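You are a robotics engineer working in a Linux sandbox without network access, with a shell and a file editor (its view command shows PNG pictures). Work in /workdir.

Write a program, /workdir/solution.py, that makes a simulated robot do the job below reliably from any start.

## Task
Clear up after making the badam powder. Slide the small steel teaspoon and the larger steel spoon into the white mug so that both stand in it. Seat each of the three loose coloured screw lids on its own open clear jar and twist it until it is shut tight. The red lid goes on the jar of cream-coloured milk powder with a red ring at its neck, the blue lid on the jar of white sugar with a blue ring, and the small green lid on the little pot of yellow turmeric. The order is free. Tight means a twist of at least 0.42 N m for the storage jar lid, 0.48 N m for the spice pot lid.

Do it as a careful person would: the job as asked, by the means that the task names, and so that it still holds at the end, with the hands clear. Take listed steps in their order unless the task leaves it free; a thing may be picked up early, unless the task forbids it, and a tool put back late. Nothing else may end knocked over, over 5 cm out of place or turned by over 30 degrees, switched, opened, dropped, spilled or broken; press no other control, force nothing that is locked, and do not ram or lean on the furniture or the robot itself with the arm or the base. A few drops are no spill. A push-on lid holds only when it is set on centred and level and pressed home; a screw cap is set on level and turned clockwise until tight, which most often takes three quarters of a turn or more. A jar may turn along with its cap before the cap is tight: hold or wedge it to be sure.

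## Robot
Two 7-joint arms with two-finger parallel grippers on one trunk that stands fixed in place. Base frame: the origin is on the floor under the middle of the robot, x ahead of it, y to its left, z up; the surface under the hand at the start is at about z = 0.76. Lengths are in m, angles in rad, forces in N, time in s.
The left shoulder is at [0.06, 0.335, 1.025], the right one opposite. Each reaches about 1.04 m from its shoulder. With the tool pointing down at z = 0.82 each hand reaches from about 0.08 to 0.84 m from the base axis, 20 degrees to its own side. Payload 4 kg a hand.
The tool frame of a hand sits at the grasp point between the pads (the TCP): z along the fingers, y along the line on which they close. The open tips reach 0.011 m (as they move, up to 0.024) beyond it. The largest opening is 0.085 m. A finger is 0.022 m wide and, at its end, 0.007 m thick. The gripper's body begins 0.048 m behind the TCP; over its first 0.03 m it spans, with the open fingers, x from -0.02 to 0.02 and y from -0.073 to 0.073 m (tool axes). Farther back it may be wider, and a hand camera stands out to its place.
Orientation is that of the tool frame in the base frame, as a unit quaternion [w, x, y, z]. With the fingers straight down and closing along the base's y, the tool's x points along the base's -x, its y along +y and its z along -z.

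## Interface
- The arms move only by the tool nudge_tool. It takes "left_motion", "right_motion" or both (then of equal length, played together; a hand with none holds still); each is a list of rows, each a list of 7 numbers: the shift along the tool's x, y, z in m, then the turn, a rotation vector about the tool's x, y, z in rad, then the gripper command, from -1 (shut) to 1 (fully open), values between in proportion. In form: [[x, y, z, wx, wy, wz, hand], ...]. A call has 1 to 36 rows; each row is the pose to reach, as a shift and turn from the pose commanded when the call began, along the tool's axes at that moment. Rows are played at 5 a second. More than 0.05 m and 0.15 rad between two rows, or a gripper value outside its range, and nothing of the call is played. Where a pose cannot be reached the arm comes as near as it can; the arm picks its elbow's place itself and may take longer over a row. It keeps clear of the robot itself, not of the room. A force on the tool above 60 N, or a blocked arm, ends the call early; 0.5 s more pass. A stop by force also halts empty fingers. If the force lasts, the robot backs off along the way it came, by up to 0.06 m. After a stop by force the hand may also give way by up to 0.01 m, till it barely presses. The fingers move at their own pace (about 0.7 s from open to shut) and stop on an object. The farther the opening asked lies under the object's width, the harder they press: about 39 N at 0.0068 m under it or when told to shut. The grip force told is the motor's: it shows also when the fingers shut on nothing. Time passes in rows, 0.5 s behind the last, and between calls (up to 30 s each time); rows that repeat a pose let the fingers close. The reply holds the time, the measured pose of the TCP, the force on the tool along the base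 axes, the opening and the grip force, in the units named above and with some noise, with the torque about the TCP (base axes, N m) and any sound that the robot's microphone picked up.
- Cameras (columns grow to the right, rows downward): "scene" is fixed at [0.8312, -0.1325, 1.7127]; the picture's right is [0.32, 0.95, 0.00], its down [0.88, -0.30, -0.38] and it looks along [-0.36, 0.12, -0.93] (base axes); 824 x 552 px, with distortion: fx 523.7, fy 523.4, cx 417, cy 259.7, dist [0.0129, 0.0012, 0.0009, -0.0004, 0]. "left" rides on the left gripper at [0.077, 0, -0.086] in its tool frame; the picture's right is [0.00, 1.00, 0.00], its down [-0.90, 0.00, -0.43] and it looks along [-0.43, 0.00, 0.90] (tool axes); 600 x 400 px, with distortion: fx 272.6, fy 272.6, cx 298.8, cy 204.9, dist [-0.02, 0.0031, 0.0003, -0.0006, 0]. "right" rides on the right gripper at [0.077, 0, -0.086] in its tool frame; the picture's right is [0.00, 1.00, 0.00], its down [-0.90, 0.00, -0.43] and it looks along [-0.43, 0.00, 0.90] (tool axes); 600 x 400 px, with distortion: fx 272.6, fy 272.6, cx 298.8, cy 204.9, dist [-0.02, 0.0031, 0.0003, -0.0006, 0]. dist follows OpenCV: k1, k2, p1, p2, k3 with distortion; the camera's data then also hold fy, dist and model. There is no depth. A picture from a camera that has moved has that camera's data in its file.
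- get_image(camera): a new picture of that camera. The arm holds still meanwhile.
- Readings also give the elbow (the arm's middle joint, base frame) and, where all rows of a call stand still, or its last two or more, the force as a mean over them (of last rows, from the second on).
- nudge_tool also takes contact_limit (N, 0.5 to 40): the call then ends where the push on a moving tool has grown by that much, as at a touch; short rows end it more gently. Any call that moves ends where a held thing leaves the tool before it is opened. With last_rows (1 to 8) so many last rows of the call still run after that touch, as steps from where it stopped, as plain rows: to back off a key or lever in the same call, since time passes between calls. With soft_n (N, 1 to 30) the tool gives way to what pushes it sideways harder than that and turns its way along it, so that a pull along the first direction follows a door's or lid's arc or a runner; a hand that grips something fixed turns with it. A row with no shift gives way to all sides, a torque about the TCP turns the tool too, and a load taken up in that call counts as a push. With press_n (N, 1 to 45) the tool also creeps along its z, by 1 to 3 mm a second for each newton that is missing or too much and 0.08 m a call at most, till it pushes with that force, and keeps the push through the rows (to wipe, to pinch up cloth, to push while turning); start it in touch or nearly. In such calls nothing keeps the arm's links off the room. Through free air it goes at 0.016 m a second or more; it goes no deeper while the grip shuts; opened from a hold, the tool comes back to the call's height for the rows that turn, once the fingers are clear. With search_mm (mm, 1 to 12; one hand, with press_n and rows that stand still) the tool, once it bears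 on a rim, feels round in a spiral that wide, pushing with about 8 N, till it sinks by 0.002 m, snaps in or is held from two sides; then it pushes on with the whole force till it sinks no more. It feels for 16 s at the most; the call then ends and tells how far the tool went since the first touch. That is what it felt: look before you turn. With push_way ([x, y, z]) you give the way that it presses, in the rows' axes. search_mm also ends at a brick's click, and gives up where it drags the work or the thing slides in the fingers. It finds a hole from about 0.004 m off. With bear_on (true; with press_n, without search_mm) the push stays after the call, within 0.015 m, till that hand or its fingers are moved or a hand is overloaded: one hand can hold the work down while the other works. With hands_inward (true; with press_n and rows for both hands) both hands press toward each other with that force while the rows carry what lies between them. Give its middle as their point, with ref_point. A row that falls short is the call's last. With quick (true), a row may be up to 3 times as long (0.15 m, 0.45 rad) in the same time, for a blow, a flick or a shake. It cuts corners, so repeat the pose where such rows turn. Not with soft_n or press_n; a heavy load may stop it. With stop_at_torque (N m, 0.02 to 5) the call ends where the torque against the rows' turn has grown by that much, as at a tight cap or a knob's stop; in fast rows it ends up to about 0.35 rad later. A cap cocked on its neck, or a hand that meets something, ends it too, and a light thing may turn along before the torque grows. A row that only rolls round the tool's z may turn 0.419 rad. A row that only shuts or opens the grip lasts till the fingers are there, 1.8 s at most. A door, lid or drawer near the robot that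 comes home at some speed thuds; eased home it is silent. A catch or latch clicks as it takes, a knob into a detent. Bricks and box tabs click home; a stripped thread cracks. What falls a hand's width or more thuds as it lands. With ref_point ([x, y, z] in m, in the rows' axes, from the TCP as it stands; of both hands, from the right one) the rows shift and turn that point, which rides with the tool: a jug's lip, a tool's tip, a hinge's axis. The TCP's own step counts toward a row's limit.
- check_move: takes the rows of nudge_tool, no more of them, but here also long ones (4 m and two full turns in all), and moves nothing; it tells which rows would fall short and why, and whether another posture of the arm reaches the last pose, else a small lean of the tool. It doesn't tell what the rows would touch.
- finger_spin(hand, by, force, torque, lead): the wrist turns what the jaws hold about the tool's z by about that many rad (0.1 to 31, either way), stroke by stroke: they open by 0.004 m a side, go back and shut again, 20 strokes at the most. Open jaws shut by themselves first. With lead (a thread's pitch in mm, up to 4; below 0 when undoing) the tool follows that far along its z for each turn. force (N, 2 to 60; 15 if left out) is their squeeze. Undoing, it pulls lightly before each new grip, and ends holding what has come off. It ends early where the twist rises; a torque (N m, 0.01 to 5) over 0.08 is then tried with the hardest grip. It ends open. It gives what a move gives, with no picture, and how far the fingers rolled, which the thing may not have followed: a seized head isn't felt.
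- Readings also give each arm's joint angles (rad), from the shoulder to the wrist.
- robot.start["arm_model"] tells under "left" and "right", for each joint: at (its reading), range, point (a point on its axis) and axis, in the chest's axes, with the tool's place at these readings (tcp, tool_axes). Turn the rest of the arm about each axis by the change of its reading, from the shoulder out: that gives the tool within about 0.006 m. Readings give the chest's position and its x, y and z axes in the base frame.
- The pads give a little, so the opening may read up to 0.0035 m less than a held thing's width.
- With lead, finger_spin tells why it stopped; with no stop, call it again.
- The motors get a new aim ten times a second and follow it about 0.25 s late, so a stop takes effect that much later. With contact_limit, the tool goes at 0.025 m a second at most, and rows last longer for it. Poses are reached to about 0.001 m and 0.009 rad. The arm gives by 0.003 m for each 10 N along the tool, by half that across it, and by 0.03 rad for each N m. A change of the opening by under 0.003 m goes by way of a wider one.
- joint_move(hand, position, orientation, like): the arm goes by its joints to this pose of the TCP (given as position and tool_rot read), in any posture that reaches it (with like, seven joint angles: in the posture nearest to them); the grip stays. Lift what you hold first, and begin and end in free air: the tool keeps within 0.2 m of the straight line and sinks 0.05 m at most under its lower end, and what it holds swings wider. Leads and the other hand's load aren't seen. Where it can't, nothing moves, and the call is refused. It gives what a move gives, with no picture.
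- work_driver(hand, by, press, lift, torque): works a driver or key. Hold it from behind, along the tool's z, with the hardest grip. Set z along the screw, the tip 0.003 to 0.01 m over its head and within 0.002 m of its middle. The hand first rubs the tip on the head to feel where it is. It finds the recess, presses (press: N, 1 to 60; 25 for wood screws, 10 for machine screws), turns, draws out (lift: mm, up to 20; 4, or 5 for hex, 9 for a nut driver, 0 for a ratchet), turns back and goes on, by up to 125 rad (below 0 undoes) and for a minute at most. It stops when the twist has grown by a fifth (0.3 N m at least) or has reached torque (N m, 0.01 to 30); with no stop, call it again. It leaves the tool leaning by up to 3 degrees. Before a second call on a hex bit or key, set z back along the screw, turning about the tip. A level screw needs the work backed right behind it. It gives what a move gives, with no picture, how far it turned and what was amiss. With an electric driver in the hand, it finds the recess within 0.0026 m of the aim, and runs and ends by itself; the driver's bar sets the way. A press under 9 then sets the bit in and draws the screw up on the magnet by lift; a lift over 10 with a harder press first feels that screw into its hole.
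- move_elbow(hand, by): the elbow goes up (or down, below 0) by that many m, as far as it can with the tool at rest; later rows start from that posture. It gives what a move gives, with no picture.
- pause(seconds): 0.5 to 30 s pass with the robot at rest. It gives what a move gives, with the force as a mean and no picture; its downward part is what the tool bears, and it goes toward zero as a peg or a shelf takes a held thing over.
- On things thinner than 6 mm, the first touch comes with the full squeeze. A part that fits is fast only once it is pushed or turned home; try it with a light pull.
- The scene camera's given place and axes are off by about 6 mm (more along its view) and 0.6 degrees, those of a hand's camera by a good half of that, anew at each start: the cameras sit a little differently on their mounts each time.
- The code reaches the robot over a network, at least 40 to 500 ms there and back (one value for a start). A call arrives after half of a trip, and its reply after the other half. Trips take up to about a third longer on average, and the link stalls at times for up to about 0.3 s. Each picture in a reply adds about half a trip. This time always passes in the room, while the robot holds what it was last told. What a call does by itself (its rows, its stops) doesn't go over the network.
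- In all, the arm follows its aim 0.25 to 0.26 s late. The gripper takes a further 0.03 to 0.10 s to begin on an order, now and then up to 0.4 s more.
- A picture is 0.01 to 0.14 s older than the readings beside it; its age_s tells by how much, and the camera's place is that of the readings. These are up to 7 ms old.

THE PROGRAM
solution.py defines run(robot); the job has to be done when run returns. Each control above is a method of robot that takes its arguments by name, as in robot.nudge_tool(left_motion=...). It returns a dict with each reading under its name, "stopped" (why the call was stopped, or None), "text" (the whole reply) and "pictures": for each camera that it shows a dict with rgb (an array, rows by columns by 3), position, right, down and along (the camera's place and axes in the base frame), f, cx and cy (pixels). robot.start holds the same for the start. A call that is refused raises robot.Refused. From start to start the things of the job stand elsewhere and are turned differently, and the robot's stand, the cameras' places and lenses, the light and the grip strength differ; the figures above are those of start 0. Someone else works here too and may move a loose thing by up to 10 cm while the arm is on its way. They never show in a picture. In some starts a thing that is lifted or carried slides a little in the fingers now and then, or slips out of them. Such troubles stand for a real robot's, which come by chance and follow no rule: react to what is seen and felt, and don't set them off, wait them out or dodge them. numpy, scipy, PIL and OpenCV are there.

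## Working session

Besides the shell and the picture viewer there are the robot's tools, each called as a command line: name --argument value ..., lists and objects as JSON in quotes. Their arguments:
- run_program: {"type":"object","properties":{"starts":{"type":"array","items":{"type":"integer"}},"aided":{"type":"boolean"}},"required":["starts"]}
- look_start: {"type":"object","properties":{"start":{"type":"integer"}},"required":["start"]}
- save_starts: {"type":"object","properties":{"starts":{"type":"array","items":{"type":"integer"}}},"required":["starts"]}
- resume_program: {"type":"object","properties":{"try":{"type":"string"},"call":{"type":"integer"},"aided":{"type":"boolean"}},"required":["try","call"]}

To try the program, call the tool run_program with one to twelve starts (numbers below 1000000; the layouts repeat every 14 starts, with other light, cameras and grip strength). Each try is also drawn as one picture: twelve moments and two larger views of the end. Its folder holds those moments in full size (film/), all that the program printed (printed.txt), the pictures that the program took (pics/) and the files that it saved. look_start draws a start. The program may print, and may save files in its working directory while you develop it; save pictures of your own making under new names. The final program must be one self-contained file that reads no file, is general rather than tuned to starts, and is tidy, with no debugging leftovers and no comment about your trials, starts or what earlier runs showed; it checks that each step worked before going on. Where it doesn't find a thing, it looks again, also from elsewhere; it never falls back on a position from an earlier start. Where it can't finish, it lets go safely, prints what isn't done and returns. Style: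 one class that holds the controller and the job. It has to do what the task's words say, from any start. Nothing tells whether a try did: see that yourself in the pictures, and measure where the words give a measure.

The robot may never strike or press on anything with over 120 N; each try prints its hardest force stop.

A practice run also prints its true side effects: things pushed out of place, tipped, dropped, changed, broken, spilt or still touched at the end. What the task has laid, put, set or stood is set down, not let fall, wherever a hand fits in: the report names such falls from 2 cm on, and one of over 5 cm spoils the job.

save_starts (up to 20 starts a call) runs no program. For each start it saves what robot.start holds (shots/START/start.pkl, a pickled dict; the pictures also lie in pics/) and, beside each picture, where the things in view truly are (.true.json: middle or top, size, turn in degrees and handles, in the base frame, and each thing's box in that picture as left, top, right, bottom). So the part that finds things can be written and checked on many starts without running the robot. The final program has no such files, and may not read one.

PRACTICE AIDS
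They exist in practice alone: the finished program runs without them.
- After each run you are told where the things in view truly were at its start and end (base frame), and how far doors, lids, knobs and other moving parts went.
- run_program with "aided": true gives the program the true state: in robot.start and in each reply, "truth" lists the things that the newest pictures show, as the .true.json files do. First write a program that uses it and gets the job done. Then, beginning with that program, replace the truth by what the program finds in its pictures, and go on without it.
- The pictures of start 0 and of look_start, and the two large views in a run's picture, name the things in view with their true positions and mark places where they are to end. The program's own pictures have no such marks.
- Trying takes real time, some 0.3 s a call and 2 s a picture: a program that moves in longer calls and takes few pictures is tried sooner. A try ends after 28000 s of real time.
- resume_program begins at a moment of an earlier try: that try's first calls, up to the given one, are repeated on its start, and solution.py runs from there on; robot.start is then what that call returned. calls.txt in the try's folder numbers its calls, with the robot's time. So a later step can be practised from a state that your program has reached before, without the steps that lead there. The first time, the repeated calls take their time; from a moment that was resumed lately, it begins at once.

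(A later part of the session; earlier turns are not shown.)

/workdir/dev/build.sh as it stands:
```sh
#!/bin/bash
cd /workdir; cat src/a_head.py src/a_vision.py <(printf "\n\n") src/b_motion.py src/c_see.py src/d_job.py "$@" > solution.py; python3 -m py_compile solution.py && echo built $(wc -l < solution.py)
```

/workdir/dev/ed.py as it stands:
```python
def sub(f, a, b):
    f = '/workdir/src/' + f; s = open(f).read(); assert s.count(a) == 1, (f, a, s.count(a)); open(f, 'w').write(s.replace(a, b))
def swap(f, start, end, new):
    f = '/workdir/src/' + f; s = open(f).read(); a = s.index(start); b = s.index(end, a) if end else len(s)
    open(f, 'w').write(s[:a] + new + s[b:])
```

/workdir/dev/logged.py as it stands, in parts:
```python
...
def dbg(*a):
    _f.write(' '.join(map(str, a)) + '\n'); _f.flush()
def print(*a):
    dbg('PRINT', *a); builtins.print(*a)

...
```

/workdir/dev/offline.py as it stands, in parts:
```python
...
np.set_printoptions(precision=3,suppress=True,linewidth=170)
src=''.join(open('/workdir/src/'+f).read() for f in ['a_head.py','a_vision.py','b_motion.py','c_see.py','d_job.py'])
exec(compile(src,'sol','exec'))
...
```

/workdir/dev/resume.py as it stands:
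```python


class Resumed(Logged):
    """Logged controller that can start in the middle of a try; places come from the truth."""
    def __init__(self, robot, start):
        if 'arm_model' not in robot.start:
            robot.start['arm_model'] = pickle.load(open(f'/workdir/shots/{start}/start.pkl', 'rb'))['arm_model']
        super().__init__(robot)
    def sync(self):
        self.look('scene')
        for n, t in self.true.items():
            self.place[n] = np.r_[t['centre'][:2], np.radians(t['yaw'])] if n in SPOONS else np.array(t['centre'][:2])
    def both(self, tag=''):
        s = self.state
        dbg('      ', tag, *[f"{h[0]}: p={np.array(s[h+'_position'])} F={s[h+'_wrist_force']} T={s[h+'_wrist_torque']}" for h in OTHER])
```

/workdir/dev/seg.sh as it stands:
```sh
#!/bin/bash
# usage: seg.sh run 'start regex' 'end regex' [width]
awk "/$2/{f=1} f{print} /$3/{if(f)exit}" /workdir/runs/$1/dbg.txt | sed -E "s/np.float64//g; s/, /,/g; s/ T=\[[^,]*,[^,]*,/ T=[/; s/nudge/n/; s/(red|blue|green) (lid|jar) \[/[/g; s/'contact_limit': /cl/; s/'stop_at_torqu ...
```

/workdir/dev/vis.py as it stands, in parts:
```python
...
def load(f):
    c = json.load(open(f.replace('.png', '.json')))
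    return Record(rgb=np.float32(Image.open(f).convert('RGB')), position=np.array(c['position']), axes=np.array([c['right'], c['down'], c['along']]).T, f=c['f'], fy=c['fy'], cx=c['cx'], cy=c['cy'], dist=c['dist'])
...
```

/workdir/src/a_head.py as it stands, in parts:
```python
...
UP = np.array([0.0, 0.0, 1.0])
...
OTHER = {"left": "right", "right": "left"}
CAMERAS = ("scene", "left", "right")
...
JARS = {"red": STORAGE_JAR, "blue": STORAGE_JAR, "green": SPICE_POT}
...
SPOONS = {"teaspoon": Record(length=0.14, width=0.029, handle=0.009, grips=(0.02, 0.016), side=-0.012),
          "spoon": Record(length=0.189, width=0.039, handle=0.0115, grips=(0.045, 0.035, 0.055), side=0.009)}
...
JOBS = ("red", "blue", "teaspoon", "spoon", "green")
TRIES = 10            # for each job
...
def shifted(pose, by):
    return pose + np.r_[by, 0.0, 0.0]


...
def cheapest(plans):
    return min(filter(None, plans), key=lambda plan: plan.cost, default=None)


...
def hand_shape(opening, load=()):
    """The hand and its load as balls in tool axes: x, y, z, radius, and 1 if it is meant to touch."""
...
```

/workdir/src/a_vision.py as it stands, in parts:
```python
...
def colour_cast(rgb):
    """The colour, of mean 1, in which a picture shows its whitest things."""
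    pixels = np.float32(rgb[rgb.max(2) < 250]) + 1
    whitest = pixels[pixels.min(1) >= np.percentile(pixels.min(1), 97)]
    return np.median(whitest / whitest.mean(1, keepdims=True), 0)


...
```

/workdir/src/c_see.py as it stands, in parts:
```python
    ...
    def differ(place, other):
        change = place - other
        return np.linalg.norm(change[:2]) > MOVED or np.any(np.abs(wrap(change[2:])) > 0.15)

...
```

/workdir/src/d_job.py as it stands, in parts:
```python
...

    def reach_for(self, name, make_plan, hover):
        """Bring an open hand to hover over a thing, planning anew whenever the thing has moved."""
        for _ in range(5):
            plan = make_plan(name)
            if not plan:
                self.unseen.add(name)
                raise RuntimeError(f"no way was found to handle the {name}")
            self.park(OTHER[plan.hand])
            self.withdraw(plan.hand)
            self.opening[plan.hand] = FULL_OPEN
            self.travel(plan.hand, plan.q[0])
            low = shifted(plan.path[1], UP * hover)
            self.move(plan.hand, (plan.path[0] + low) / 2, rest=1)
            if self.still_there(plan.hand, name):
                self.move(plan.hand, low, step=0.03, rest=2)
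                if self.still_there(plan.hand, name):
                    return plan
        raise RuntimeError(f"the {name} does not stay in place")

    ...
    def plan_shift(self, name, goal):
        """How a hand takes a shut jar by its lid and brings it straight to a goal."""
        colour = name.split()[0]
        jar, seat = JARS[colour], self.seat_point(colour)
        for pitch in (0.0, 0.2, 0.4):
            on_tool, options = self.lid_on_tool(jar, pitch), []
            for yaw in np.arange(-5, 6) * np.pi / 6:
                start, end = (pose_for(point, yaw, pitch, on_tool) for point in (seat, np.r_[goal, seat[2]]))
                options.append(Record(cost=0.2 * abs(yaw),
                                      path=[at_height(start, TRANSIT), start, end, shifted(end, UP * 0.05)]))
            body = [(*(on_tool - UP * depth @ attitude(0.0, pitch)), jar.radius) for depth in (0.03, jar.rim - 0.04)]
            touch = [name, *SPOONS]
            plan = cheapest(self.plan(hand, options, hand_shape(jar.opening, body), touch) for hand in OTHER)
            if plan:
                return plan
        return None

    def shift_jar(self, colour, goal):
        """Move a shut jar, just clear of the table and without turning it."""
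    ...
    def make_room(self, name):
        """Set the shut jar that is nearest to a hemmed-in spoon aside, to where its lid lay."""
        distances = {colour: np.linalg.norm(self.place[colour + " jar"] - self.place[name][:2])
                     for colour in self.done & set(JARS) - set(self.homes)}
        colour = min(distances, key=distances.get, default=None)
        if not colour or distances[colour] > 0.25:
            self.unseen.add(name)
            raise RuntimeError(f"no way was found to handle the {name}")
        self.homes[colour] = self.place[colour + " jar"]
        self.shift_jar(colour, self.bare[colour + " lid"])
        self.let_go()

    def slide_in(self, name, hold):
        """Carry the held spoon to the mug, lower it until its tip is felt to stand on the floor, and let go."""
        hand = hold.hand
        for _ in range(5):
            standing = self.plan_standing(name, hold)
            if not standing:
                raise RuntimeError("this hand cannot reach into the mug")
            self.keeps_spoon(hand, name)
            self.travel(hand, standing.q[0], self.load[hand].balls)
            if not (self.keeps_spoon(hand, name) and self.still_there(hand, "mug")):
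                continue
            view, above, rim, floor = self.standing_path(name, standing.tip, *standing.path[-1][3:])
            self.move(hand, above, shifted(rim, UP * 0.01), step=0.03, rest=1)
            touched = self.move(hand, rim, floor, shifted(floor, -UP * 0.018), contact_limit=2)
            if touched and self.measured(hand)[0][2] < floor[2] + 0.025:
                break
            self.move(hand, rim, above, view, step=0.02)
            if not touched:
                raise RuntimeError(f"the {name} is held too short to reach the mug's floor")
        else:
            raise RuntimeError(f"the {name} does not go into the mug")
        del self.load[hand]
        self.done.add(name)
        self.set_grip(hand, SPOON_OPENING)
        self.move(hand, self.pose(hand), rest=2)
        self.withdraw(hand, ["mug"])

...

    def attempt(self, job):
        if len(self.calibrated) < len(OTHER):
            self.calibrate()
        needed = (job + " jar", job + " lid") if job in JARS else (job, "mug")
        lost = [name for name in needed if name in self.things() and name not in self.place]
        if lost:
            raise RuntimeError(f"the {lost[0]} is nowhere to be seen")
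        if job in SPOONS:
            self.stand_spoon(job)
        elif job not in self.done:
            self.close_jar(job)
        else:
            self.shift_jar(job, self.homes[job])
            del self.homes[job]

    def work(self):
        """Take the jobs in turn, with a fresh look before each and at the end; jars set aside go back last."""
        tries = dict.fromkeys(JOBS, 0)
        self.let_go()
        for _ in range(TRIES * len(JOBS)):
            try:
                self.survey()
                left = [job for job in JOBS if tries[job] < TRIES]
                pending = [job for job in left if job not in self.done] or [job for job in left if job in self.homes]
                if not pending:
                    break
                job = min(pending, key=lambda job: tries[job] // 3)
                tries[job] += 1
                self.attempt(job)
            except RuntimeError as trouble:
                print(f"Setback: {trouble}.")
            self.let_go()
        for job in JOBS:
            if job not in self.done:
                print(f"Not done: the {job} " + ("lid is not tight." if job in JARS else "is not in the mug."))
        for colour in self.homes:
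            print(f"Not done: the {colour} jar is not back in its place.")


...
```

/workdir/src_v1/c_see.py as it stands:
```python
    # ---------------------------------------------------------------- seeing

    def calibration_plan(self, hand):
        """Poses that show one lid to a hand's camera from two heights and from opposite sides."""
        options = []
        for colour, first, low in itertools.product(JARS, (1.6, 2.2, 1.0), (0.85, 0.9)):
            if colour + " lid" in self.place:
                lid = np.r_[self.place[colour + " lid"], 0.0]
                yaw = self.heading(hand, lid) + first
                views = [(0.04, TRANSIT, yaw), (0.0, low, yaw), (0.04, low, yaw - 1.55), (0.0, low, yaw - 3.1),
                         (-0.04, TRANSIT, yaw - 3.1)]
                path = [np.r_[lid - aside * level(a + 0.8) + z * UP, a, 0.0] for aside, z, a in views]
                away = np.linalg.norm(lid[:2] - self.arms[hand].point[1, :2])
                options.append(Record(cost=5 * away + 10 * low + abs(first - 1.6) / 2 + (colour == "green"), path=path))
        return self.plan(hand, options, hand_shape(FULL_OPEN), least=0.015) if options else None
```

```bash
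cd /workdir/dev; python3 - <<'EOF'
from ed import *
sub('d_job.py','shifted(floor, -UP * 0.018)','shifted(floor, -UP * 0.015)')
sub('d_job.py','''            touch = [name, *SPOONS]
            plan = cheapest(self.plan(hand, options, hand_shape(jar.opening, body), touch) for hand in OTHER)
''','''            plan = cheapest(self.plan(hand, options, hand_shape(jar.opening, body), [name]) for hand in OTHER)
''')
sub('d_job.py','''        distances = {colour: np.linalg.norm(self.place[colour + " jar"] - self.place[name][:2])
                     for colour in self.done & set(JARS) - set(self.homes)}
''','''        jars = {colour: self.place[colour + " jar"] for colour in JARS if colour in self.done}
        distances = {colour: np.linalg.norm(place - self.place[name][:2]) for colour, place in jars.items()
                     if self.differ(place, self.bare[colour + " lid"])}
''')
sub('d_job.py','''        self.homes[colour] = self.place[colour + " jar"]
''','''        self.homes.setdefault(colour, jars[colour])
''')
sub('d_job.py','''            self.shift_jar(job, self.homes[job])
            del self.homes[job]
''','''            self.shift_jar(job, self.homes[job])
''')
sub('d_job.py','''                left = [job for job in JOBS if tries[job] < TRIES]
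                pending = [job for job in left if job not in self.done] or [job for job in left if job in self.homes]
''','''                pending = ([job for job in JOBS if job not in self.done and tries[job] < TRIES]
                           or [colour for colour in self.set_aside() if tries[colour] < TRIES])
''')
sub('d_job.py','''        for colour in self.homes:
''','''        for colour in self.set_aside():
''')
sub('d_job.py','''    def attempt(self, job):''','''    def set_aside(self):
        """The colours of the jars that have made room and are not yet back."""
        return [colour for colour, home in self.homes.items() if self.differ(self.place[colour + " jar"], home)]

    def attempt(self, job):''')
s=open('logged.py').read()
s=s.replace("    def reach_for(self","    def shift_jar(self, c, goal):\n        self.focus = [c + ' lid', c + ' jar', 'teaspoon']; dbg('--- shift', c, goal); super().shift_jar(c, goal); dbg('--- shifted')\n    def reach_for(self",1)
open('logged.py','w').write(s)
EOF
cat > t154.py <<'EOF'

def run(robot):
    c = Resumed(robot, 0)
    c.mount['left'] = np.array(MOUNT_L) / 1000; c.mount['right'] = np.array(MOUNT_R) / 1000; c.mount['scene'] = np.array(MOUNT_S)
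    c.calibrated = {'left': 'blue lid', 'right': 'red lid'}
    c.cast = CAST
    c.opening = {h: c.state[h + '_opening'] for h in OTHER}
    c.done = {'red', 'blue', 'green', 'spoon'}; c.capped = {'red', 'blue', 'green'}
    c.bare = BARE
    c.work()
EOF
grep "mount" ../runs/036_start154/dbg.txt; sed -n 270,282p ../runs/036_start154/calls.txt | cut -c1-120; ls ../runs/036_start154; cat w2.py; grep -n "" ../runs/036_start154/calls.txt | tail -3 | cut -c1-150
```

```text
     mount left [-1.3  0.4 -8.2  6.7  7.6 -6.6] blue lid [0.2 0.7]
     mount right [-0.5 -6.3  1.1 -8.1  5.4  2.4] red lid [0.6 0.6]
270 523.8 s nudge_tool
271 525.0 s nudge_tool
272 528.2 s nudge_tool
273 533.2 s joint_move
274 534.8 s nudge_tool
275 536.1 s nudge_tool
276 537.0 s nudge_tool
277 540.9 s joint_move
278 541.0 s get_image
279 546.2 s get_image
280 553.9 s joint_move
281 555.1 s nudge_tool
282 555.2 s get_image
calls.txt
dbg.txt
film
film.png
log.pkl
pics
printed.txt
solution.py


class Holds(Logged):
    forced = None
    def plan_any_hold(self, name):
        if not self.forced: return super().plan_any_hold(name)
        share, lean, off = self.forced; spoon = SPOONS[name]
        holds = [self.plan_pinch(h, name, [share * spoon.length], spoon.width if share > 0.7 else spoon.handle, [lean],
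                                 [t + s * off for t in (0, np.pi) for s in (1, -1)]) for h in OTHER]
        return min(filter(None, holds), key=lambda h: h.cost) if any(holds) else None
    def work(self):
        self.let_go(); self.survey()
        for job in ('red', 'blue', 'spoon'):
            self.attempt(job); self.let_go(); self.survey()
        for name in ('teaspoon',):
            for f in [(0.84, 0, 0), (0.07, 0, 0.3), (0.53, 0, 0.9), (0.23, 0, 0.9), (0.84, 0.6, 0.3), (0.53, 0.8, 0), (0.13, 0.6, 0.3), (0.43, 1.0, 0.6), (0.63, -0.6, 0.6), (0.07, 1.0, 0), (0.84, 1.0, 0), (0.23, 0.8, 0.9)]:
                self.forced = f; self.focus = [name]; dbg('=== HOLD', name, f)
                try: self.lay_aside(name); res = 'ok'
                except RuntimeError as e: res = str(e)
                self.let_go(); self.survey(); t = self.true[name]
                print('HOLD', name, f, res[:60], t['centre'], t['yaw'], t['tilt'])
        pickle.dump(self.log, open('log.pkl', 'wb'))

def run(robot):
    Holds(robot).work()
347:347 721.0 s get_image
348:348 725.1 s get_image
349:349 728.2 s get_image
```

```bash
cd /workdir/dev; cat > mkresume.py <<'EOF'
"""usage: mkresume.py run call done,jobs  -> writes /tmp/rs.py with a run() that restores the controller's state"""
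import sys,pickle,re,numpy as np
from PIL import Image
exec(open('/workdir/dev/offline.py').read().split("def truth_places")[0].split("\n",1)[1])
run,call=sys.argv[1],int(sys.argv[2]); done=set(sys.argv[3].split(','))-{''}
log=pickle.load(open(f'/workdir/runs/{run}/log.pkl','rb')); mount={}; bare={}; place={}
for n,name,k,r in log:
    if name=='get_image':
        if n<=call+2: place=r['place']; capped=r['capped']
        mount[k['camera']]=r['mount'].tolist()
        for a,p in r['place'].items():
            if a.endswith('lid'): bare.setdefault(a,p.tolist())
cast={c:colour_cast(np.array(Image.open(f'/workdir/runs/{run}/pics/000_{c}.png').convert('RGB'))).tolist() for c in CAMERAS}
start=int(run.split('start')[1])%14
open('/tmp/rs.py','w').write(f'''

def run(robot):
    robot.start.setdefault('pictures', {{}})
    for cam in CAMERAS: robot.start['pictures'][cam] = dict(rgb=np.full((4, 4, 3), 100, np.uint8))
    c = Resumed(robot, {start})
    arr = lambda d: {{k: np.array(v) for k, v in d.items()}}
    c.mount, c.cast, c.bare = arr({mount}), arr({cast}), arr({bare})
    c.place = arr({ {k:v.tolist() for k,v in place.items() if k not in SPOONS} })
    c.calibrated = {{'left': 'blue lid', 'right': 'red lid'}}
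    c.opening = {{h: min(0.085, c.state[h + '_opening']) for h in OTHER}}
    c.done, c.capped = set({sorted(done)}), set({sorted(capped)})
    c.work()
''')
EOF
python3 mkresume.py 036_start154 277 red,blue,green,spoon; cat /tmp/rs.py | cut -c1-250; ./build.sh dev/logged.py dev/resume.py /tmp/rs.py
```

```text
def run(robot):
    robot.start.setdefault('pictures', {})
    for cam in CAMERAS: robot.start['pictures'][cam] = dict(rgb=np.full((4, 4, 3), 100, np.uint8))
    c = Resumed(robot, 0)
    arr = lambda d: {k: np.array(v) for k, v in d.items()}
    c.mount, c.cast, c.bare = arr({'scene': [0.0005819609287147224, 0.0008837125161149364, -0.006351547956111654, -0.0019413599651411343, 0.004762570286511002, -0.004202784903325657], 'left': [-0.001342550490747105, 0.0003677205529286511, -0.00821811
    c.place = arr({'red jar': [0.6720650847916814, 0.007689659774046347], 'blue jar': [0.6806234424308689, 0.20673521929340782], 'green jar': [0.6499661361813368, -0.17515877197633511], 'mug': [0.8779616228741928, 0.07158382133060553]})
    c.calibrated = {'left': 'blue lid', 'right': 'red lid'}
    c.opening = {h: min(0.085, c.state[h + '_opening']) for h in OTHER}
    c.done, c.capped = set(['blue', 'green', 'red', 'spoon']), set(['blue', 'green', 'red'])
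    c.work()
built 1663
```

resume_program --try "036_start154" --call 277 --aided true

```text
start 154: the program ran to its end; ended at 706 s after 81 calls; force stops 0; side effects: none; picture: runs/037_start154/film.png
truly, at the start (base frame, m): teaspoon middle [0.587, -0.018, 0.767], turned -84.0 degrees; mug top [0.878, 0.071, 0.767], turned 170.0 degrees; spoon middle [0.484, 0.117, 0.769], turned -168.0 degrees; storage jar middle [0.67, 0.0, 0.821], turned -90.0 degrees; storage jar middle [0.68, 0.2, 0.821], turned -90.0 degrees; spice pot middle [0.645, -0.185, 0.804], turned 155.0 degrees; storage jar lid middle [0.5, -0.12, 0.767], turned -90.0 degrees; spice pot lid middle [0.55, -0.27, 0.767], turned -90.0 degrees; storage jar lid middle [0.53, 0.3, 0.767], turned -90.0 degrees
truly, at the end (base frame, m): teaspoon middle [0.885, 0.064, 0.827], turned 148.0 degrees; mug top [0.878, 0.071, 0.767], turned 170.0 degrees; spoon middle [0.905, 0.065, 0.843], turned 158.0 degrees; storage jar middle [0.672, 0.008, 0.821], turned -86.0 degrees; storage jar middle [0.677, 0.207, 0.821], turned -85.0 degrees; spice pot middle [0.649, -0.178, 0.804], turned 149.0 degrees
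truly, parts that move: kitchen scale tare button slides from 0 (shut) to 2 (open) mm: -0 at the start, -0 to -0 on the way, -0 at the end; dial turns from 0 (shut) to 355 (open) degrees: 0 at the start, 0 to 0 on the way, 0 at the end; mixer speed dial turns from 0 (shut) to 120 (open) degrees: 0 at the start, 0 to 0 on the way, 0 at the end; mixer pulse button slides from 0 (shut) to 4 (open) mm: -0 at the start, -0 to -0 on the way, -0 at the end
Setback: the left hand stopped short: stopped in row 2 (left hand): the held thing left the tool; the commanded pose is now the measured one.
```

```bash
cd /workdir; dev/seg.sh 037_start154 '===' 'XXX' 230 | grep -v "spot\|picture" | sed -E 's/ F=\[[^,]*,[^,]*,/ F=[/; s/ T=[^ ]*//' | cut -c1-190
```

```text
=== spoon teaspoon
 darker None
--- shift red [ .4958 -.1234]
[3] 553.3 joint l p=[.6708 .007 .9897] y=.00 pi=.20 F=[.4] o=.0684 g=.0 dq=.02 | [.67,.008,.879] y15 t0 | [.67,.008,.821] y-87 t0 | teaspoon [.721,.054,.767] y100 t18
[4] 554.3 n l p=[.6712 .0079 .9638] y=.00 pi=.20 F=[.6] o=.0854 g=.0 | [.67,.008,.879] y15 t0 | [.67,.008,.821] y-87 t0 | teaspoon [.721,.054,.767] y100 t18
[6] 555.7 n l p=[.6714 .0081 .9355] y=.00 pi=.20 F=[-.4] o=.0854 g=.1 | [.67,.008,.879] y15 t0 | [.67,.008,.821] y-87 t0 | teaspoon [.721,.054,.767] y100 t18
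 plan {'cost': (.635),'gap': (.013)} left
[8] 557.3 n l p=[.6694 .0092 .9095] y=.00 pi=.20 F=[-.6] o=.0854 g=.1 | [.67,.008,.879] y15 t0 | [.67,.008,.821] y-87 t0 | teaspoon [.721,.054,.767] y100 t18
[9] 558.7 n l p=[.6697 .0094 .889 ] y=.00 pi=.20 F=[-.4] o=.0854 g=.1 {cl3} | [.67,.008,.879] y15 t0 | [.67,.008,.821] y-87 t0 | teaspoon [.721,.054,.767] y100 t18
[10] 560.2 n l p=[.6696 .0089 .89 ] y=.00 pi=.20 F=[-.4] o=.0816 g=41.6 | [.67,.009,.879] y15 t0 | [.67,.009,.821] y-86 t0 | teaspoon [.721,.054,.767] y100 t18
[11] 565.9 n l p=[ .4947 -.1225 .8951] y=.00 pi=.20 F=[-2.0] o=.0816 g=42.0 | [.495,-.123,.885] y15 t0 | [.495,-.123,.827] y-86 t0 | teaspoon [.721,.054,.767] y100 t18
[12] 566.8 n l p=[ .495 -.1231 .8899] y=.00 pi=.20 F=[3.1] o=.0816 g=42.1 {cl6} | [.495,-.123,.879] y15 t0 | [.495,-.123,.822] y-86 t0 | teaspoon [.721,.054,.767] y100 t18
[13] 567.8 n l p=[ .4948 -.1228 .8875] y=.00 pi=.20 F=[-.4] o=.0852 g=.1 | [.495,-.123,.879] y15 t0 | [.495,-.123,.821] y-86 t0 | teaspoon [.721,.054,.767] y100 t18
[14] 569.4 n l p=[ .4944 -.1224 .9291] y=.00 pi=.20 F=[.4] o=.0852 g=.0 | [.495,-.123,.879] y15 t0 | [.495,-.123,.821] y-86 t0 | teaspoon [.721,.054,.767] y100 t18
--- shifted
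[15] 570.4 n l p=[ .4858 -.1221 .9689] y=.00 pi=.20 F=[.0] o=.0852 g=.1 | [.495,-.123,.879] y15 t0 | [.495,-.123,.821] y-86 t0 | teaspoon [.721,.054,.767] y100 t18
[16] 571.4 n l p=[ .4861 -.122 .9903] y=.00 pi=.20 F=[.1] o=.0852 g=.1 | [.495,-.123,.879] y15 t0 | [.495,-.123,.821] y-86 t0 | teaspoon [.721,.054,.767] y100 t18
[17] 576.8 joint l p=[.311 .4528 1.0598] y=-.00 pi=.25 F=[-.3] o=.0852 g=.1 dq=.01 | [.495,-.123,.879] y15 t0 | [.495,-.123,.821] y-86 t0 | teaspoon [.721,.054,.767] y100 t18
--- aside teaspoon
[18] 582.3 joint l p=[.7192 .063 1.0097] y=-1.11 pi=.20 F=[.1] o=.0852 g=.0 dq=.04 | [.495,-.123,.879] y15 t0 | [.495,-.123,.821] y-86 t0 | teaspoon [.721,.054,.767] y100 t18
[19] 583.5 n l p=[.7197 .0629 .9516] y=-1.11 pi=.20 F=[-.1] o=.0852 g=.1 | [.495,-.123,.879] y15 t0 | [.495,-.123,.821] y-86 t0 | teaspoon [.721,.054,.767] y100 t18
[21] 585.7 n l p=[.7197 .0633 .8936] y=-1.11 pi=.20 F=[.6] o=.0852 g=.0 | [.495,-.123,.879] y15 t0 | [.495,-.123,.821] y-86 t0 | teaspoon [.721,.054,.767] y100 t18
 plan {'cost': (1.606),'along': (.074),'lean': (.2),'askew': (.3),'gap': (.022)} left
[23] 587.6 n l p=[.7198 .0633 .894 ] y=-1.11 pi=.20 F=[.7] o=.0374 g=.1 | [.495,-.123,.879] y15 t0 | [.495,-.123,.821] y-86 t0 | teaspoon [.721,.054,.767] y100 t18
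[24] 589.4 n l p=[.7199 .0629 .8034] y=-1.09 pi=.20 F=[.5] o=.0374 g=.1 | [.495,-.123,.879] y15 t0 | [.495,-.123,.821] y-86 t0 | teaspoon [.721,.054,.767] y100 t18
[25] 591.1 n l p=[.7195 .0633 .7844] y=-1.09 pi=.19 F=[.8] o=.0374 g=.1 {cl2} | [.495,-.123,.879] y15 t0 | [.495,-.123,.821] y-86 t0 | teaspoon [.721,.054,.767] y100 t18 stop
[26] 592.4 n l p=[.7197 .0627 .786 ] y=-1.09 pi=.20 F=[2.4] o=.0168 g=.0 | [.495,-.123,.879] y15 t0 | [.495,-.123,.821] y-86 t0 | teaspoon [.721,.054,.767] y100 t18
[27] 598.0 n l p=[.7193 .0622 .786 ] y=-1.09 pi=.20 F=[3.5] o=.0119 g=.2 | [.495,-.123,.879] y15 t0 | [.495,-.123,.821] y-86 t0 | teaspoon [.722,.054,.767] y106 t0
[28] 603.6 n l p=[.7194 .0625 .786 ] y=-1.09 pi=.20 F=[3.9] o=.0076 g=.0 | [.495,-.123,.879] y15 t0 | [.495,-.123,.821] y-86 t0 | teaspoon [.725,.055,.767] y113 t13
[29] 604.6 n l p=[.7197 .0627 .786 ] y=-1.09 pi=.20 F=[4.1] o=.0063 g=25.4 | [.495,-.123,.879] y15 t0 | [.495,-.123,.821] y-86 t0 | teaspoon [.724,.055,.767] y114 t14
[30] 605.4 n l p=[.7197 .0627 .786 ] y=-1.09 pi=.20 F=[4.2] o=.0063 g=25.7 | [.495,-.123,.879] y15 t0 | [.495,-.123,.821] y-86 t0 | teaspoon [.724,.055,.767] y114 t14
[31] 606.7 n l p=[.7195 .0636 .7997] y=-1.09 pi=.20 F=[-.2] o=.0059 g=25.3 | [.495,-.123,.879] y15 t0 in[ 77. 285. -66.] | [.495,-.123,.821] y-86 t0 | teaspoon [.724,.056,.781] y114 t17 in[ 
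[32] 608.9 n l p=[.7172 .0606 1.0101] y=-1.09 pi=.20 F=[-.7] o=.0059 g=25.5 | [.495,-.123,.879] y15 t0 in[ 34. 282. 140.] | [.495,-.123,.821] y-86 t0 | teaspoon [.722,.053,.992] y114 t17 in[
[33] 618.0 joint l p=[.5337 .0951 1.01 ] y=1.57 pi=.20 F=[-.8] o=.0059 g=25.4 dq=.05 | [.495,-.123,.879] y15 t0 in[-240. -39. 85.] | [.495,-.123,.821] y-86 t0 | teaspoon [.533,.104,.991] y-9
[34] 620.0 n l p=[.5324 .0967 .8335] y=1.57 pi=.20 F=[.5] o=.0059 g=24.9 | [.495,-.123,.879] y15 t0 in[-206. -37. -89.] | [.495,-.123,.821] y-86 t0 | teaspoon [.531,.106,.815] y-93 t18 in[ 5
[35] 622.9 n l p=[.5329 .0973 .7859] y=1.57 pi=.20 F=[.6] o=.0059 g=25.4 {cl4} | [.495,-.123,.879] y15 t0 in[-197. -37. -135.] | [.495,-.123,.821] y-86 t0 | teaspoon [.532,.106,.768] y-93 t2
[36] 623.7 n l p=[.5327 .0974 .7858] y=1.57 pi=.20 F=[-1.6] o=.026 g=.0 | [.495,-.123,.879] y15 t0 | [.495,-.123,.821] y-86 t0 | teaspoon [.532,.106,.767] y-94 t13
[37] 625.9 n l p=[.5331 .0954 1.0106] y=1.57 pi=.20 F=[-.4] o=.026 g=.1 | [.495,-.123,.879] y15 t0 | [.495,-.123,.821] y-86 t0 | teaspoon [.532,.106,.767] y-94 t13
--- laid [ 1.3 -1.6] a4
[38] 627.5 joint l p=[.533 .1542 1.0098] y=1.57 pi=-.00 F=[-.6] o=.026 g=.1 dq=.05 | [.495,-.123,.879] y15 t0 | [.495,-.123,.821] y-86 t0 | teaspoon [.532,.106,.767] y-94 t13
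[39] 628.6 n l p=[.5332 .1544 .9513] y=1.57 pi=.00 F=[.3] o=.0851 g=.0 | [.495,-.123,.879] y15 t0 | [.495,-.123,.821] y-86 t0 | teaspoon [.532,.106,.767] y-94 t13
[41] 630.8 n l p=[.5336 .1551 .8927] y=1.57 pi=.00 F=[.0] o=.0851 g=.1 | [.495,-.123,.879] y15 t0 | [.495,-.123,.821] y-86 t0 | teaspoon [.532,.106,.767] y-94 t13
 plan {'cost': (.0),'along': (.02),'lean': (.0),'askew': (.0),'gap': (.041)} left
[43] 632.9 n l p=[.5336 .1551 .8929] y=1.57 pi=.00 F=[.0] o=.032 g=.0 | [.495,-.123,.879] y15 t0 | [.495,-.123,.821] y-86 t0 | teaspoon [.532,.106,.767] y-94 t13
[44] 634.7 n l p=[.5336 .1559 .8033] y=1.54 pi=.00 F=[-.5] o=.032 g=.1 | [.495,-.123,.879] y15 t0 | [.495,-.123,.821] y-86 t0 | teaspoon [.532,.106,.767] y-94 t13
[45] 636.4 n l p=[.5335 .1556 .7833] y=1.54 pi=.00 F=[.0] o=.032 g=.1 {cl2} | [.495,-.123,.879] y15 t0 | [.495,-.123,.821] y-86 t0 | teaspoon [.532,.106,.767] y-94 t13 stop
[46] 637.2 n l p=[.5339 .1559 .7842] y=1.54 pi=.00 F=[1.8] o=.0167 g=.1 | [.495,-.123,.879] y15 t0 | [.495,-.123,.821] y-86 t0 | teaspoon [.532,.106,.767] y-94 t13
[47] 638.2 n l p=[.5319 .1557 .7844] y=1.54 pi=.00 F=[3.3] o=.012 g=.6 | [.495,-.123,.879] y15 t0 | [.495,-.123,.821] y-86 t0 | teaspoon [.531,.106,.767] y-93 t13
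[48] 639.2 n l p=[.5337 .1558 .784 ] y=1.54 pi=.00 F=[2.5] o=.0093 g=1.9 | [.495,-.123,.879] y15 t0 | [.495,-.123,.821] y-86 t0 | teaspoon [.533,.106,.767] y-93 t13
[49] 640.2 n l p=[.5336 .1558 .7843] y=1.54 pi=.00 F=[2.6] o=.0087 g=25.5 | [.495,-.123,.879] y15 t0 | [.495,-.123,.821] y-86 t0 | teaspoon [.532,.107,.768] y-94 t15
[50] 641.0 n l p=[.5336 .1558 .7844] y=1.54 pi=.00 F=[2.7] o=.0087 g=25.6 | [.495,-.123,.879] y15 t0 | [.495,-.123,.821] y-86 t0 | teaspoon [.532,.107,.769] y-94 t15
[51] 642.2 n l p=[.5336 .1562 .7988] y=1.54 pi=.00 F=[.4] o=.0087 g=25.2 | [.495,-.123,.879] y15 t0 in[-280. -29. -81.] | [.495,-.123,.821] y-86 t0 | teaspoon [.532,.107,.784] y-94 t16 in[-4
[52] 644.4 n l p=[.5334 .1557 1.0104] y=1.54 pi=.00 F=[-.9] o=.0033 g=13.2 | [.495,-.123,.879] y15 t0 in[-280. -29. 131.] | [.495,-.123,.821] y-86 t0 | teaspoon [.532,.106,.99] y-97 t88 in[-
[53] 645.3 n l p=[.5335 .1556 1.01 ] y=1.54 pi=.00 F=[.3] o=.0033 g=12.8 | [.495,-.123,.879] y15 t0 in[-280. -29. 131.] | [.495,-.123,.821] y-86 t0 | teaspoon [.532,.106,.989] y-97 t88 in[-5
[54] 646.1 n l p=[.5334 .1555 1.0099] y=1.54 pi=.00 F=[-.4] o=.0033 g=13.4 | [.495,-.123,.879] y15 t0 in[-280. -29. 130.] | [.495,-.123,.821] y-86 t0 | teaspoon [.532,.106,.989] y-97 t88 in[
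[55] 655.9 n l p=[.534 .1558 .7899] y=1.54 pi=.00 F=[1.1] o=.0033 g=13.0 {cl4} | [.495,-.123,.879] y15 t0 in[-280. -29. -90.] | [.495,-.123,.821] y-86 t0 | teaspoon [.533,.106,.77] y-97 t88 
[56] 657.1 n l p=[.534 .1554 .8047] y=1.54 pi=.00 F=[.4] o=.0033 g=12.3 | [.495,-.123,.879] y15 t0 in[-279. -29. -75.] | [.495,-.123,.821] y-86 t0 | teaspoon [.533,.106,.785] y-97 t88 in[-49
[57] 659.3 n l p=[.5338 .1564 1.0108] y=1.54 pi=-.00 F=[-.9] o=.0033 g=13.2 | [.495,-.123,.879] y15 t0 in[-280. -29. 133.] | [.495,-.123,.821] y-86 t0 | teaspoon [.533,.107,.991] y-97 t88 in
[58] 665.5 joint l p=[.7258 .1207 1.0269] y=-.31 pi=.79 F=[-.2] o=.0033 g=13.0 dq=.02 | [.495,-.123,.879] y15 t0 in[-208. 302. -.] | [.495,-.123,.821] y-86 t0 | teaspoon [.706,.126,.978] y15
[60] 668.4 n l p=[.9001 .0568 .9996] y=-.31 pi=1.28 F=[.0] o=.0033 g=13.3 | [.495,-.123,.879] y15 t0 in[-211. 295. -282.] | [.495,-.123,.821] y-86 t0 | teaspoon [.904,.055,.947] y150 t94 in[
[61] 669.6 n l p=[.8997 .0577 .9916] y=-.31 pi=1.28 F=[-.1] o=.0001 g=34.1 {cl2} | [.495,-.123,.879] y15 t0 in[-204. 296. -283.] | [.495,-.123,.821] y-86 t0 | teaspoon [.885,.064,.827] y148 
[62] 670.9 n l p=[.8997 .0578 .9905] y=-.31 pi=1.28 F=[-.4] o=.0196 g=.2 | [.495,-.123,.879] y15 t0 | [.495,-.123,.821] y-86 t0 | teaspoon [.885,.064,.827] y148 t56
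[63] 676.1 joint l p=[.3104 .4532 1.0602] y=-.00 pi=.25 F=[-.5] o=.0196 g=.1 dq=.03 | [.495,-.123,.879] y15 t0 | [.495,-.123,.821] y-86 t0 | teaspoon [.885,.064,.827] y148 t56
 darker .22156862745098038
PRINT Setback: the left hand stopped short: stopped in row 2 (left hand): the held thing left the tool; the commanded pose is now the measured one.
--- shift red [.6721 .0077]
[66] 683.4 joint l p=[ .4956 -.1235 .9899] y=.00 pi=-.00 F=[-.3] o=.0196 g=.0 dq=.00 | [.495,-.123,.879] y15 t0 | [.495,-.123,.821] y-86 t0 | teaspoon [.885,.064,.827] y148 t56
[67] 684.4 n l p=[ .4949 -.1232 .9619] y=.00 pi=.01 F=[-.3] o=.0848 g=.0 | [.495,-.123,.879] y15 t0 | [.495,-.123,.821] y-86 t0 | teaspoon [.885,.064,.827] y148 t56
[69] 685.8 n l p=[ .4956 -.1227 .9329] y=.00 pi=.01 F=[-.5] o=.0848 g=.0 | [.495,-.123,.879] y15 t0 | [.495,-.123,.821] y-86 t0 | teaspoon [.885,.064,.827] y148 t56
 plan {'cost': (.742),'gap': (.03)} left
[71] 687.4 n l p=[ .4969 -.1221 .9063] y=.00 pi=.01 F=[.1] o=.0848 g=.1 | [.495,-.123,.879] y15 t0 | [.495,-.123,.821] y-86 t0 | teaspoon [.885,.064,.827] y148 t56
[72] 688.8 n l p=[ .4964 -.1215 .8873] y=.00 pi=.01 F=[1.0] o=.0848 g=.0 {cl3} | [.495,-.123,.879] y15 t0 | [.495,-.123,.821] y-86 t0 | teaspoon [.885,.064,.827] y148 t56
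[73] 690.7 n l p=[ .4962 -.1213 .8878] y=.00 pi=.01 F=[3.5] o=.0814 g=40.9 | [.495,-.121,.879] y15 t0 | [.495,-.121,.822] y-86 t0 | teaspoon [.885,.064,.827] y148 t56
[74] 696.3 n l p=[.6718 .0082 .8936] y=.00 pi=.01 F=[-1.8] o=.0814 g=41.2 | [.671,.008,.885] y15 t0 | [.671,.008,.827] y-86 t0 | teaspoon [.885,.064,.827] y148 t56
[75] 697.3 n l p=[.6726 .008 .8881] y=.00 pi=.01 F=[2.1] o=.0814 g=41.3 {cl6} | [.672,.008,.879] y15 t0 | [.672,.008,.822] y-86 t0 | teaspoon [.885,.064,.827] y148 t56
[76] 698.3 n l p=[.6726 .0083 .8859] y=.00 pi=.01 F=[-.7] o=.0851 g=.1 | [.672,.008,.879] y15 t0 | [.672,.008,.821] y-86 t0 | teaspoon [.885,.064,.827] y148 t56
[77] 699.9 n l p=[.6727 .0081 .928 ] y=.00 pi=.01 F=[.8] o=.0851 g=.1 | [.672,.008,.879] y15 t0 | [.672,.008,.821] y-86 t0 | teaspoon [.885,.064,.827] y148 t56
--- shifted
[78] 700.8 n l p=[.6727 .0081 .9278] y=.00 pi=.01 F=[.9] o=.0851 g=.1 | [.672,.008,.879] y15 t0 | [.672,.008,.821] y-86 t0 | teaspoon [.885,.064,.827] y148 t56
[79] 701.8 n l p=[.6366 .0275 .9892] y=.00 pi=.01 F=[-1.4] o=.0851 g=.0 | [.672,.008,.879] y15 t0 | [.672,.008,.821] y-86 t0 | teaspoon [.885,.064,.827] y148 t56
[80] 706.3 joint l p=[.311 .4526 1.0603] y=.00 pi=.25 F=[.1] o=.0851 g=.1 dq=.03 | [.672,.008,.879] y15 t0 | [.672,.008,.821] y-86 t0 | teaspoon [.885,.064,.827] y148 t56
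cpu 16.764686289
```

View /workdir/runs/037_start154/film.png

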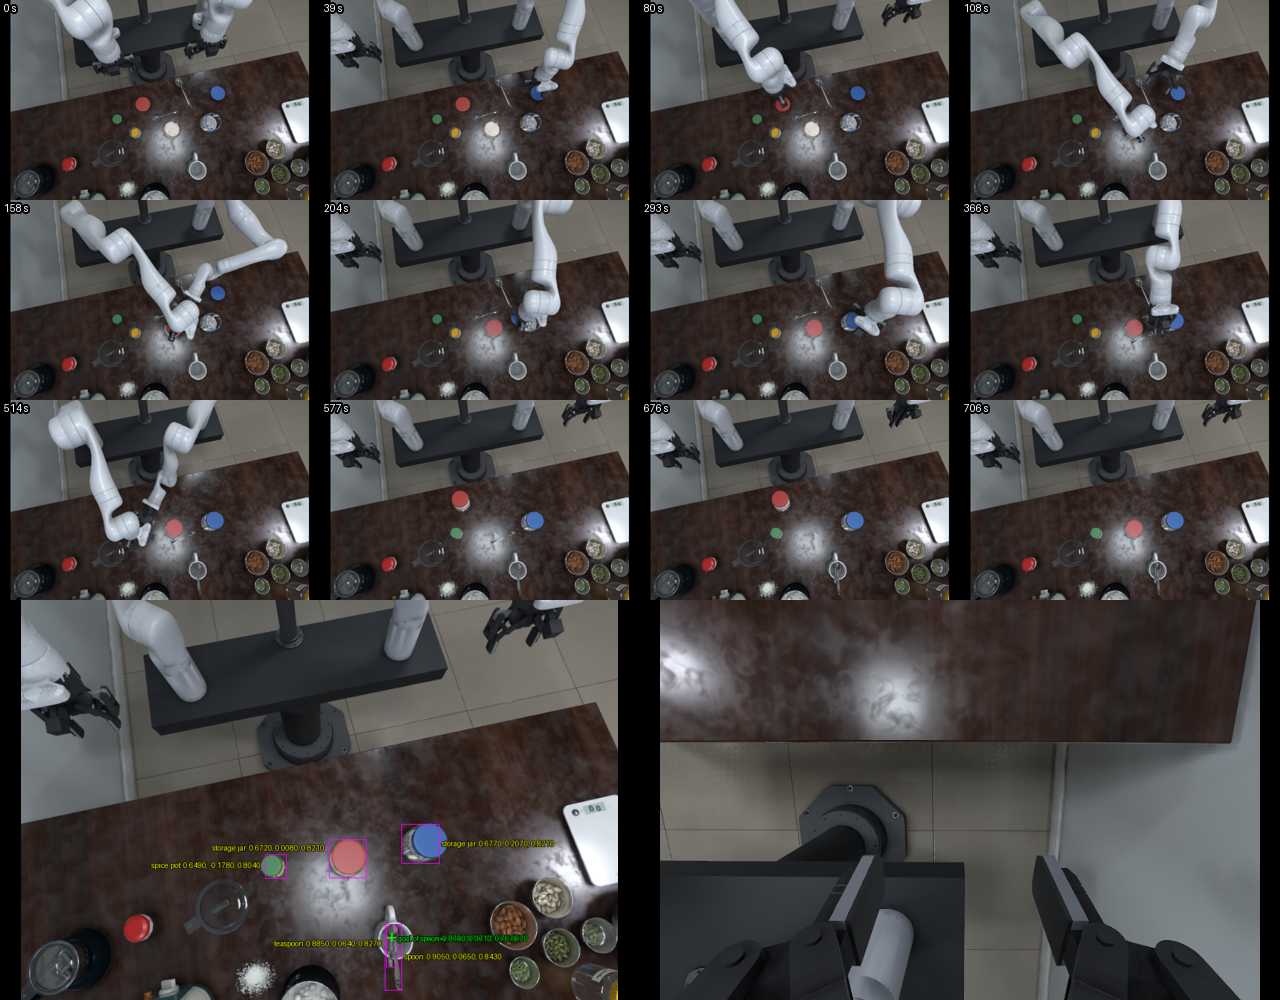

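```bash
cd /workdir; cat > dev/edge.py <<'EOF'
import re,glob,sys,collections
import numpy as np
S=collections.defaultdict(list)
for d in sorted(glob.glob('/workdir/runs/0*_start*')):
    if not any(d.split('/')[-1].startswith(a) for a in sys.argv[1:]): continue
    try: L=open(d+'/dbg.txt').read().split('\n')
    except: continue
    cur=None; k=0
    for l in L:
        m=re.search(r"^\[(\d+)\] (\S+) (\w+) \w p=\[([^\]]*)\].* o=(\S+) g=(\S+).*?\| (\w*spoon) (\[[^\]]*\]) y\S+ t(\S+)( in\[([^\]]*)\])?",l)
        if not m: continue
        n,t,o,g,name,z=int(m.group(1)),float(m.group(2)),float(m.group(5)),float(m.group(6)),m.group(7),eval(m.group(8))[2]
        held=m.group(10) and o>0.0015 and g>5
        if held and z>0.775:
            if not cur: cur=dict(t0=t,n=n,name=name)
            cur.update(o=o,g=g,t=t,inn=m.group(11))
        elif cur:
            drop='left the tool' in l or (o<0.0015)
            k+=1
            S[(cur['name'],'edge' if cur['o']<0.0045 else 'flat')].append((drop,d.split('/')[-1],k,n,round(t-cur['t0'],1),cur['g'],cur['inn']))
            cur=None
for k,v in S.items():
    print(k,len(v),'drops',sum(x[0] for x in v),'held s',round(sum(x[4] for x in v)))
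    for x in v:
        if x[0]: print('    ',x[1:])
EOF
python3 dev/edge.py 022 023 025 026 027 036 037
```

```text
('teaspoon', 'flat') 78 drops 18 held s 1211
     ('022_start13', 1, 120, 5.5, 21.8, '-47.  -0.  17.')
     ('022_start13', 3, 285, 1.9, 19.8, '-51.  -0.  16.')
     ('023_start104', 1, 158, 14.4, 14.8, '-50.  -0.  18.')
     ('025_start104', 1, 165, 1.6, 21.3, '-50.  -1.  18.')
     ('025_start112', 1, 144, 1.3, 15.9, '-49.  -0.  15.')
     ('025_start117', 1, 169, 1.9, 34.1, '-51.  -0.  17.')
     ('025_start117', 2, 282, 4.7, 21.0, '-51.  -0.  18.')
     ('026_start120', 1, 168, 6.2, 16.4, '-49.  -0.  17.')
     ('026_start126', 4, 353, 2.3, 29.2, '-47.   0.  17.')
     ('026_start126', 7, 470, 18.0, 28.7, '-49.  -0.  17.')
     ('027_start121', 1, 181, 4.3, 15.0, '-49.  -0.  14.')
     ('027_start126', 3, 295, 4.4, 29.5, '-48.  -0.  17.')
     ('027_start133', 1, 199, 2.1, 16.5, '-50.  -1.  17.')
     ('027_start133', 3, 310, 3.6, 18.0, '-49.   0.  17.')
     ('027_start133', 4, 332, 7.0, 19.6, '-48.  -0.  19.')
     ('036_start141', 2, 287, 17.3, 19.5, '-49.  -1.  17.')
     ('036_start142', 1, 174, 2.5, 28.6, '-47.   0.  17.')
     ('036_start145', 1, 179, 8.4, 14.8, '-50.   0.  18.')
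('spoon', 'flat') 69 drops 4 held s 1228
     ('022_start6', 2, 234, 5.7, 38.5, '-47.  -1.  15.')
     ('026_start126', 3, 331, 2.3, 43.9, '-48.  -1.  15.')
     ('027_start120', 2, 196, 5.1, 23.4, '-44.   1.  15.')
     ('027_start129', 2, 198, 5.7, 31.7, '20.  3. 15.')
('teaspoon', 'edge') 15 drops 3 held s 219
     ('026_start126', 2, 310, 2.6, 18.7, '-48.   2.  19.')
     ('036_start154', 2, 188, 7.9, 12.4, '-48.   1.  19.')
     ('037_start154', 3, 61, 12.5, 13.3, '-49.   0.  19.')
('spoon', 'edge') 12 drops 0 held s 283
```

```bash
cd /workdir; cat > dev/edge2.py <<'EOF'
import re,glob,sys,collections
import numpy as np
rows=[]
for d in sorted(glob.glob('/workdir/runs/0*_start*')):
    if not any(d.split('/')[-1].startswith(a) for a in sys.argv[1:]): continue
    try: L=open(d+'/dbg.txt').read().split('\n')
    except: continue
    cur=None; k=0
    for l in L:
        m=re.search(r"^\[(\d+)\] (\S+) (\w+) \w p=\[([^\]]*)\] y=\S+ pi=(\S+).* o=(\S+) g=(\S+).*?\| (\w*spoon) (\[[^\]]*\]) y\S+ t(\S+)( in\[([^\]]*)\])?",l)
        if not m: continue
        n,t,pi,o,g,name,z,tilt=int(m.group(1)),float(m.group(2)),float(m.group(5)),float(m.group(6)),float(m.group(7)),m.group(8),eval(m.group(9))[2],float(m.group(10))
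        held=m.group(11) and o>0.0015 and g>5
        if held and z>0.775:
            if not cur: cur=dict(t0=t,n=n,name=name,tilt=tilt,o0=o,g0=g,os=[],pi=pi)
            cur.update(o=o,g=g,t=t,inn=m.group(12)); cur['os'].append(o)
        elif cur:
            drop='left the tool' in l or (o<0.0015); k+=1
            if cur['o0']>0.0045 and abs(cur['pi'])<0.1:
                rows.append((cur['name'],cur['tilt'],'DROP' if drop else 'flip' if cur['o']<0.0045 else 'ok',cur['g0'],d.split('/')[-1],k,round(t-cur['t0'],1),cur['os'][:6]))
            cur=None
for name in ('teaspoon','spoon'):
    for lo,hi in ((0,3),(3,7),(7,11),(11,14),(14,17),(17,90)):
        r=[x for x in rows if x[0]==name and lo<=x[1]<hi]
        print(name,lo,hi,dict(collections.Counter(x[2] for x in r)))
for x in sorted(rows):
    if x[2]!='ok': print(x)
print('by grip force');
for lo,hi in ((0,18),(18,24),(24,30),(30,60)):
    r=[x for x in rows if x[0]=='teaspoon' and lo<=x[3]<hi]; print(lo,hi,dict(collections.Counter(x[2] for x in r)))
EOF
python3 dev/edge2.py 022 023 025 026 027 036 037
```

```text
teaspoon 0 3 {'ok': 43, 'DROP': 6}
teaspoon 3 7 {'ok': 5, 'flip': 1, 'DROP': 3}
teaspoon 7 11 {'flip': 1, 'DROP': 1, 'ok': 1}
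teaspoon 11 14 {}
teaspoon 14 17 {'DROP': 1, 'flip': 1}
teaspoon 17 90 {'flip': 1, 'DROP': 6, 'ok': 1}
spoon 0 3 {'ok': 53, 'DROP': 2}
spoon 3 7 {'ok': 9, 'DROP': 1}
spoon 7 11 {}
spoon 11 14 {'ok': 1}
spoon 14 17 {'ok': 1, 'flip': 4}
spoon 17 90 {'flip': 3, 'ok': 1, 'DROP': 1}
('spoon', 0.0, 'DROP', 22.9, '027_start120', 2, 5.1, [0.0114, 0.0114])
('spoon', 1.0, 'DROP', 39.1, '022_start6', 2, 5.7, [0.0117, 0.0117])
('spoon', 4.0, 'DROP', 43.9, '026_start126', 3, 2.3, [0.0118])
('spoon', 14.0, 'flip', 23.9, '025_start113', 3, 32.6, [0.0114, 0.0114, 0.0114, 0.0114, 0.0114, 0.0114])
('spoon', 14.0, 'flip', 25.4, '026_start113', 2, 28.5, [0.0111, 0.0111, 0.0027, 0.0027, 0.0027, 0.0027])
('spoon', 14.0, 'flip', 25.7, '025_start113', 2, 67.3, [0.0112, 0.0027, 0.0027, 0.0027, 0.0027, 0.0027])
('spoon', 14.0, 'flip', 43.9, '026_start126', 8, 25.1, [0.0108, 0.0108, 0.0108, 0.0108, 0.0026, 0.0026])
('spoon', 17.0, 'DROP', 31.9, '027_start129', 2, 5.7, [0.0067, 0.0063])
('spoon', 17.0, 'flip', 25.1, '023_start101', 2, 19.8, [0.0111, 0.0111, 0.0027, 0.0027, 0.0027])
('spoon', 17.0, 'flip', 27.3, '026_start126', 5, 14.7, [0.0111, 0.0032, 0.0032, 0.0032])
('spoon', 17.0, 'flip', 42.9, '022_start6', 3, 16.5, [0.0116, 0.0116, 0.0029, 0.0029, 0.0029])
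('teaspoon', 0.0, 'DROP', 16.5, '027_start133', 1, 2.1, [0.0093])
('teaspoon', 0.0, 'DROP', 21.3, '022_start13', 1, 5.5, [0.0094, 0.0094])
('teaspoon', 0.0, 'DROP', 28.6, '036_start142', 1, 2.5, [0.0092])
('teaspoon', 2.0, 'DROP', 15.8, '026_start120', 1, 6.2, [0.0094, 0.0094])
('teaspoon', 2.0, 'DROP', 16.7, '036_start145', 1, 8.4, [0.0092, 0.0089, 0.0083])
('teaspoon', 2.0, 'DROP', 34.1, '025_start117', 1, 1.9, [0.0094])
('teaspoon', 5.0, 'DROP', 29.2, '026_start126', 4, 2.3, [0.0093])
('teaspoon', 5.0, 'DROP', 29.2, '027_start126', 3, 4.4, [0.0095, 0.0095])
('teaspoon', 5.0, 'DROP', 30.5, '026_start126', 7, 18.0, [0.0092, 0.0092, 0.0092, 0.0088, 0.0088])
('teaspoon', 5.0, 'flip', 25.6, '026_start124', 1, 17.1, [0.0091, 0.0091, 0.0091, 0.0091, 0.0028])
('teaspoon', 7.0, 'flip', 26.6, '023_start106', 1, 15.5, [0.0093, 0.0093, 0.0093, 0.0093, 0.0026])
('teaspoon', 8.0, 'DROP', 18.3, '027_start133', 3, 3.6, [0.0091, 0.0091])
('teaspoon', 16.0, 'DROP', 13.6, '027_start121', 1, 4.3, [0.0089, 0.0089])
('teaspoon', 16.0, 'flip', 25.2, '037_start154', 2, 13.7, [0.0087, 0.0033, 0.0033, 0.0033])
('teaspoon', 17.0, 'DROP', 15.9, '025_start112', 1, 1.3, [0.0089])
('teaspoon', 17.0, 'DROP', 19.0, '036_start141', 2, 17.3, [0.0095, 0.0095, 0.0095, 0.0095])
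('teaspoon', 18.0, 'DROP', 15.3, '023_start104', 1, 14.4, [0.0091, 0.0091, 0.0091, 0.0088])
('teaspoon', 18.0, 'DROP', 21.3, '025_start104', 1, 1.6, [0.0093])
('teaspoon', 18.0, 'flip', 18.2, '022_start12', 1, 14.9, [0.0095, 0.0095, 0.0095, 0.0095, 0.0038])
('teaspoon', 20.0, 'DROP', 21.6, '025_start117', 2, 4.7, [0.0093, 0.0088])
('teaspoon', 21.0, 'DROP', 19.8, '027_start133', 4, 7.0, [0.0088, 0.0088])
('teaspoon', 176.0, 'DROP', 19.8, '022_start13', 3, 1.9, [0.0088])
by grip force
0 18 {'ok': 18, 'DROP': 6}
18 24 {'ok': 15, 'flip': 1, 'DROP': 7}
24 30 {'ok': 14, 'flip': 3, 'DROP': 3}
30 60 {'ok': 10, 'DROP': 2}
```

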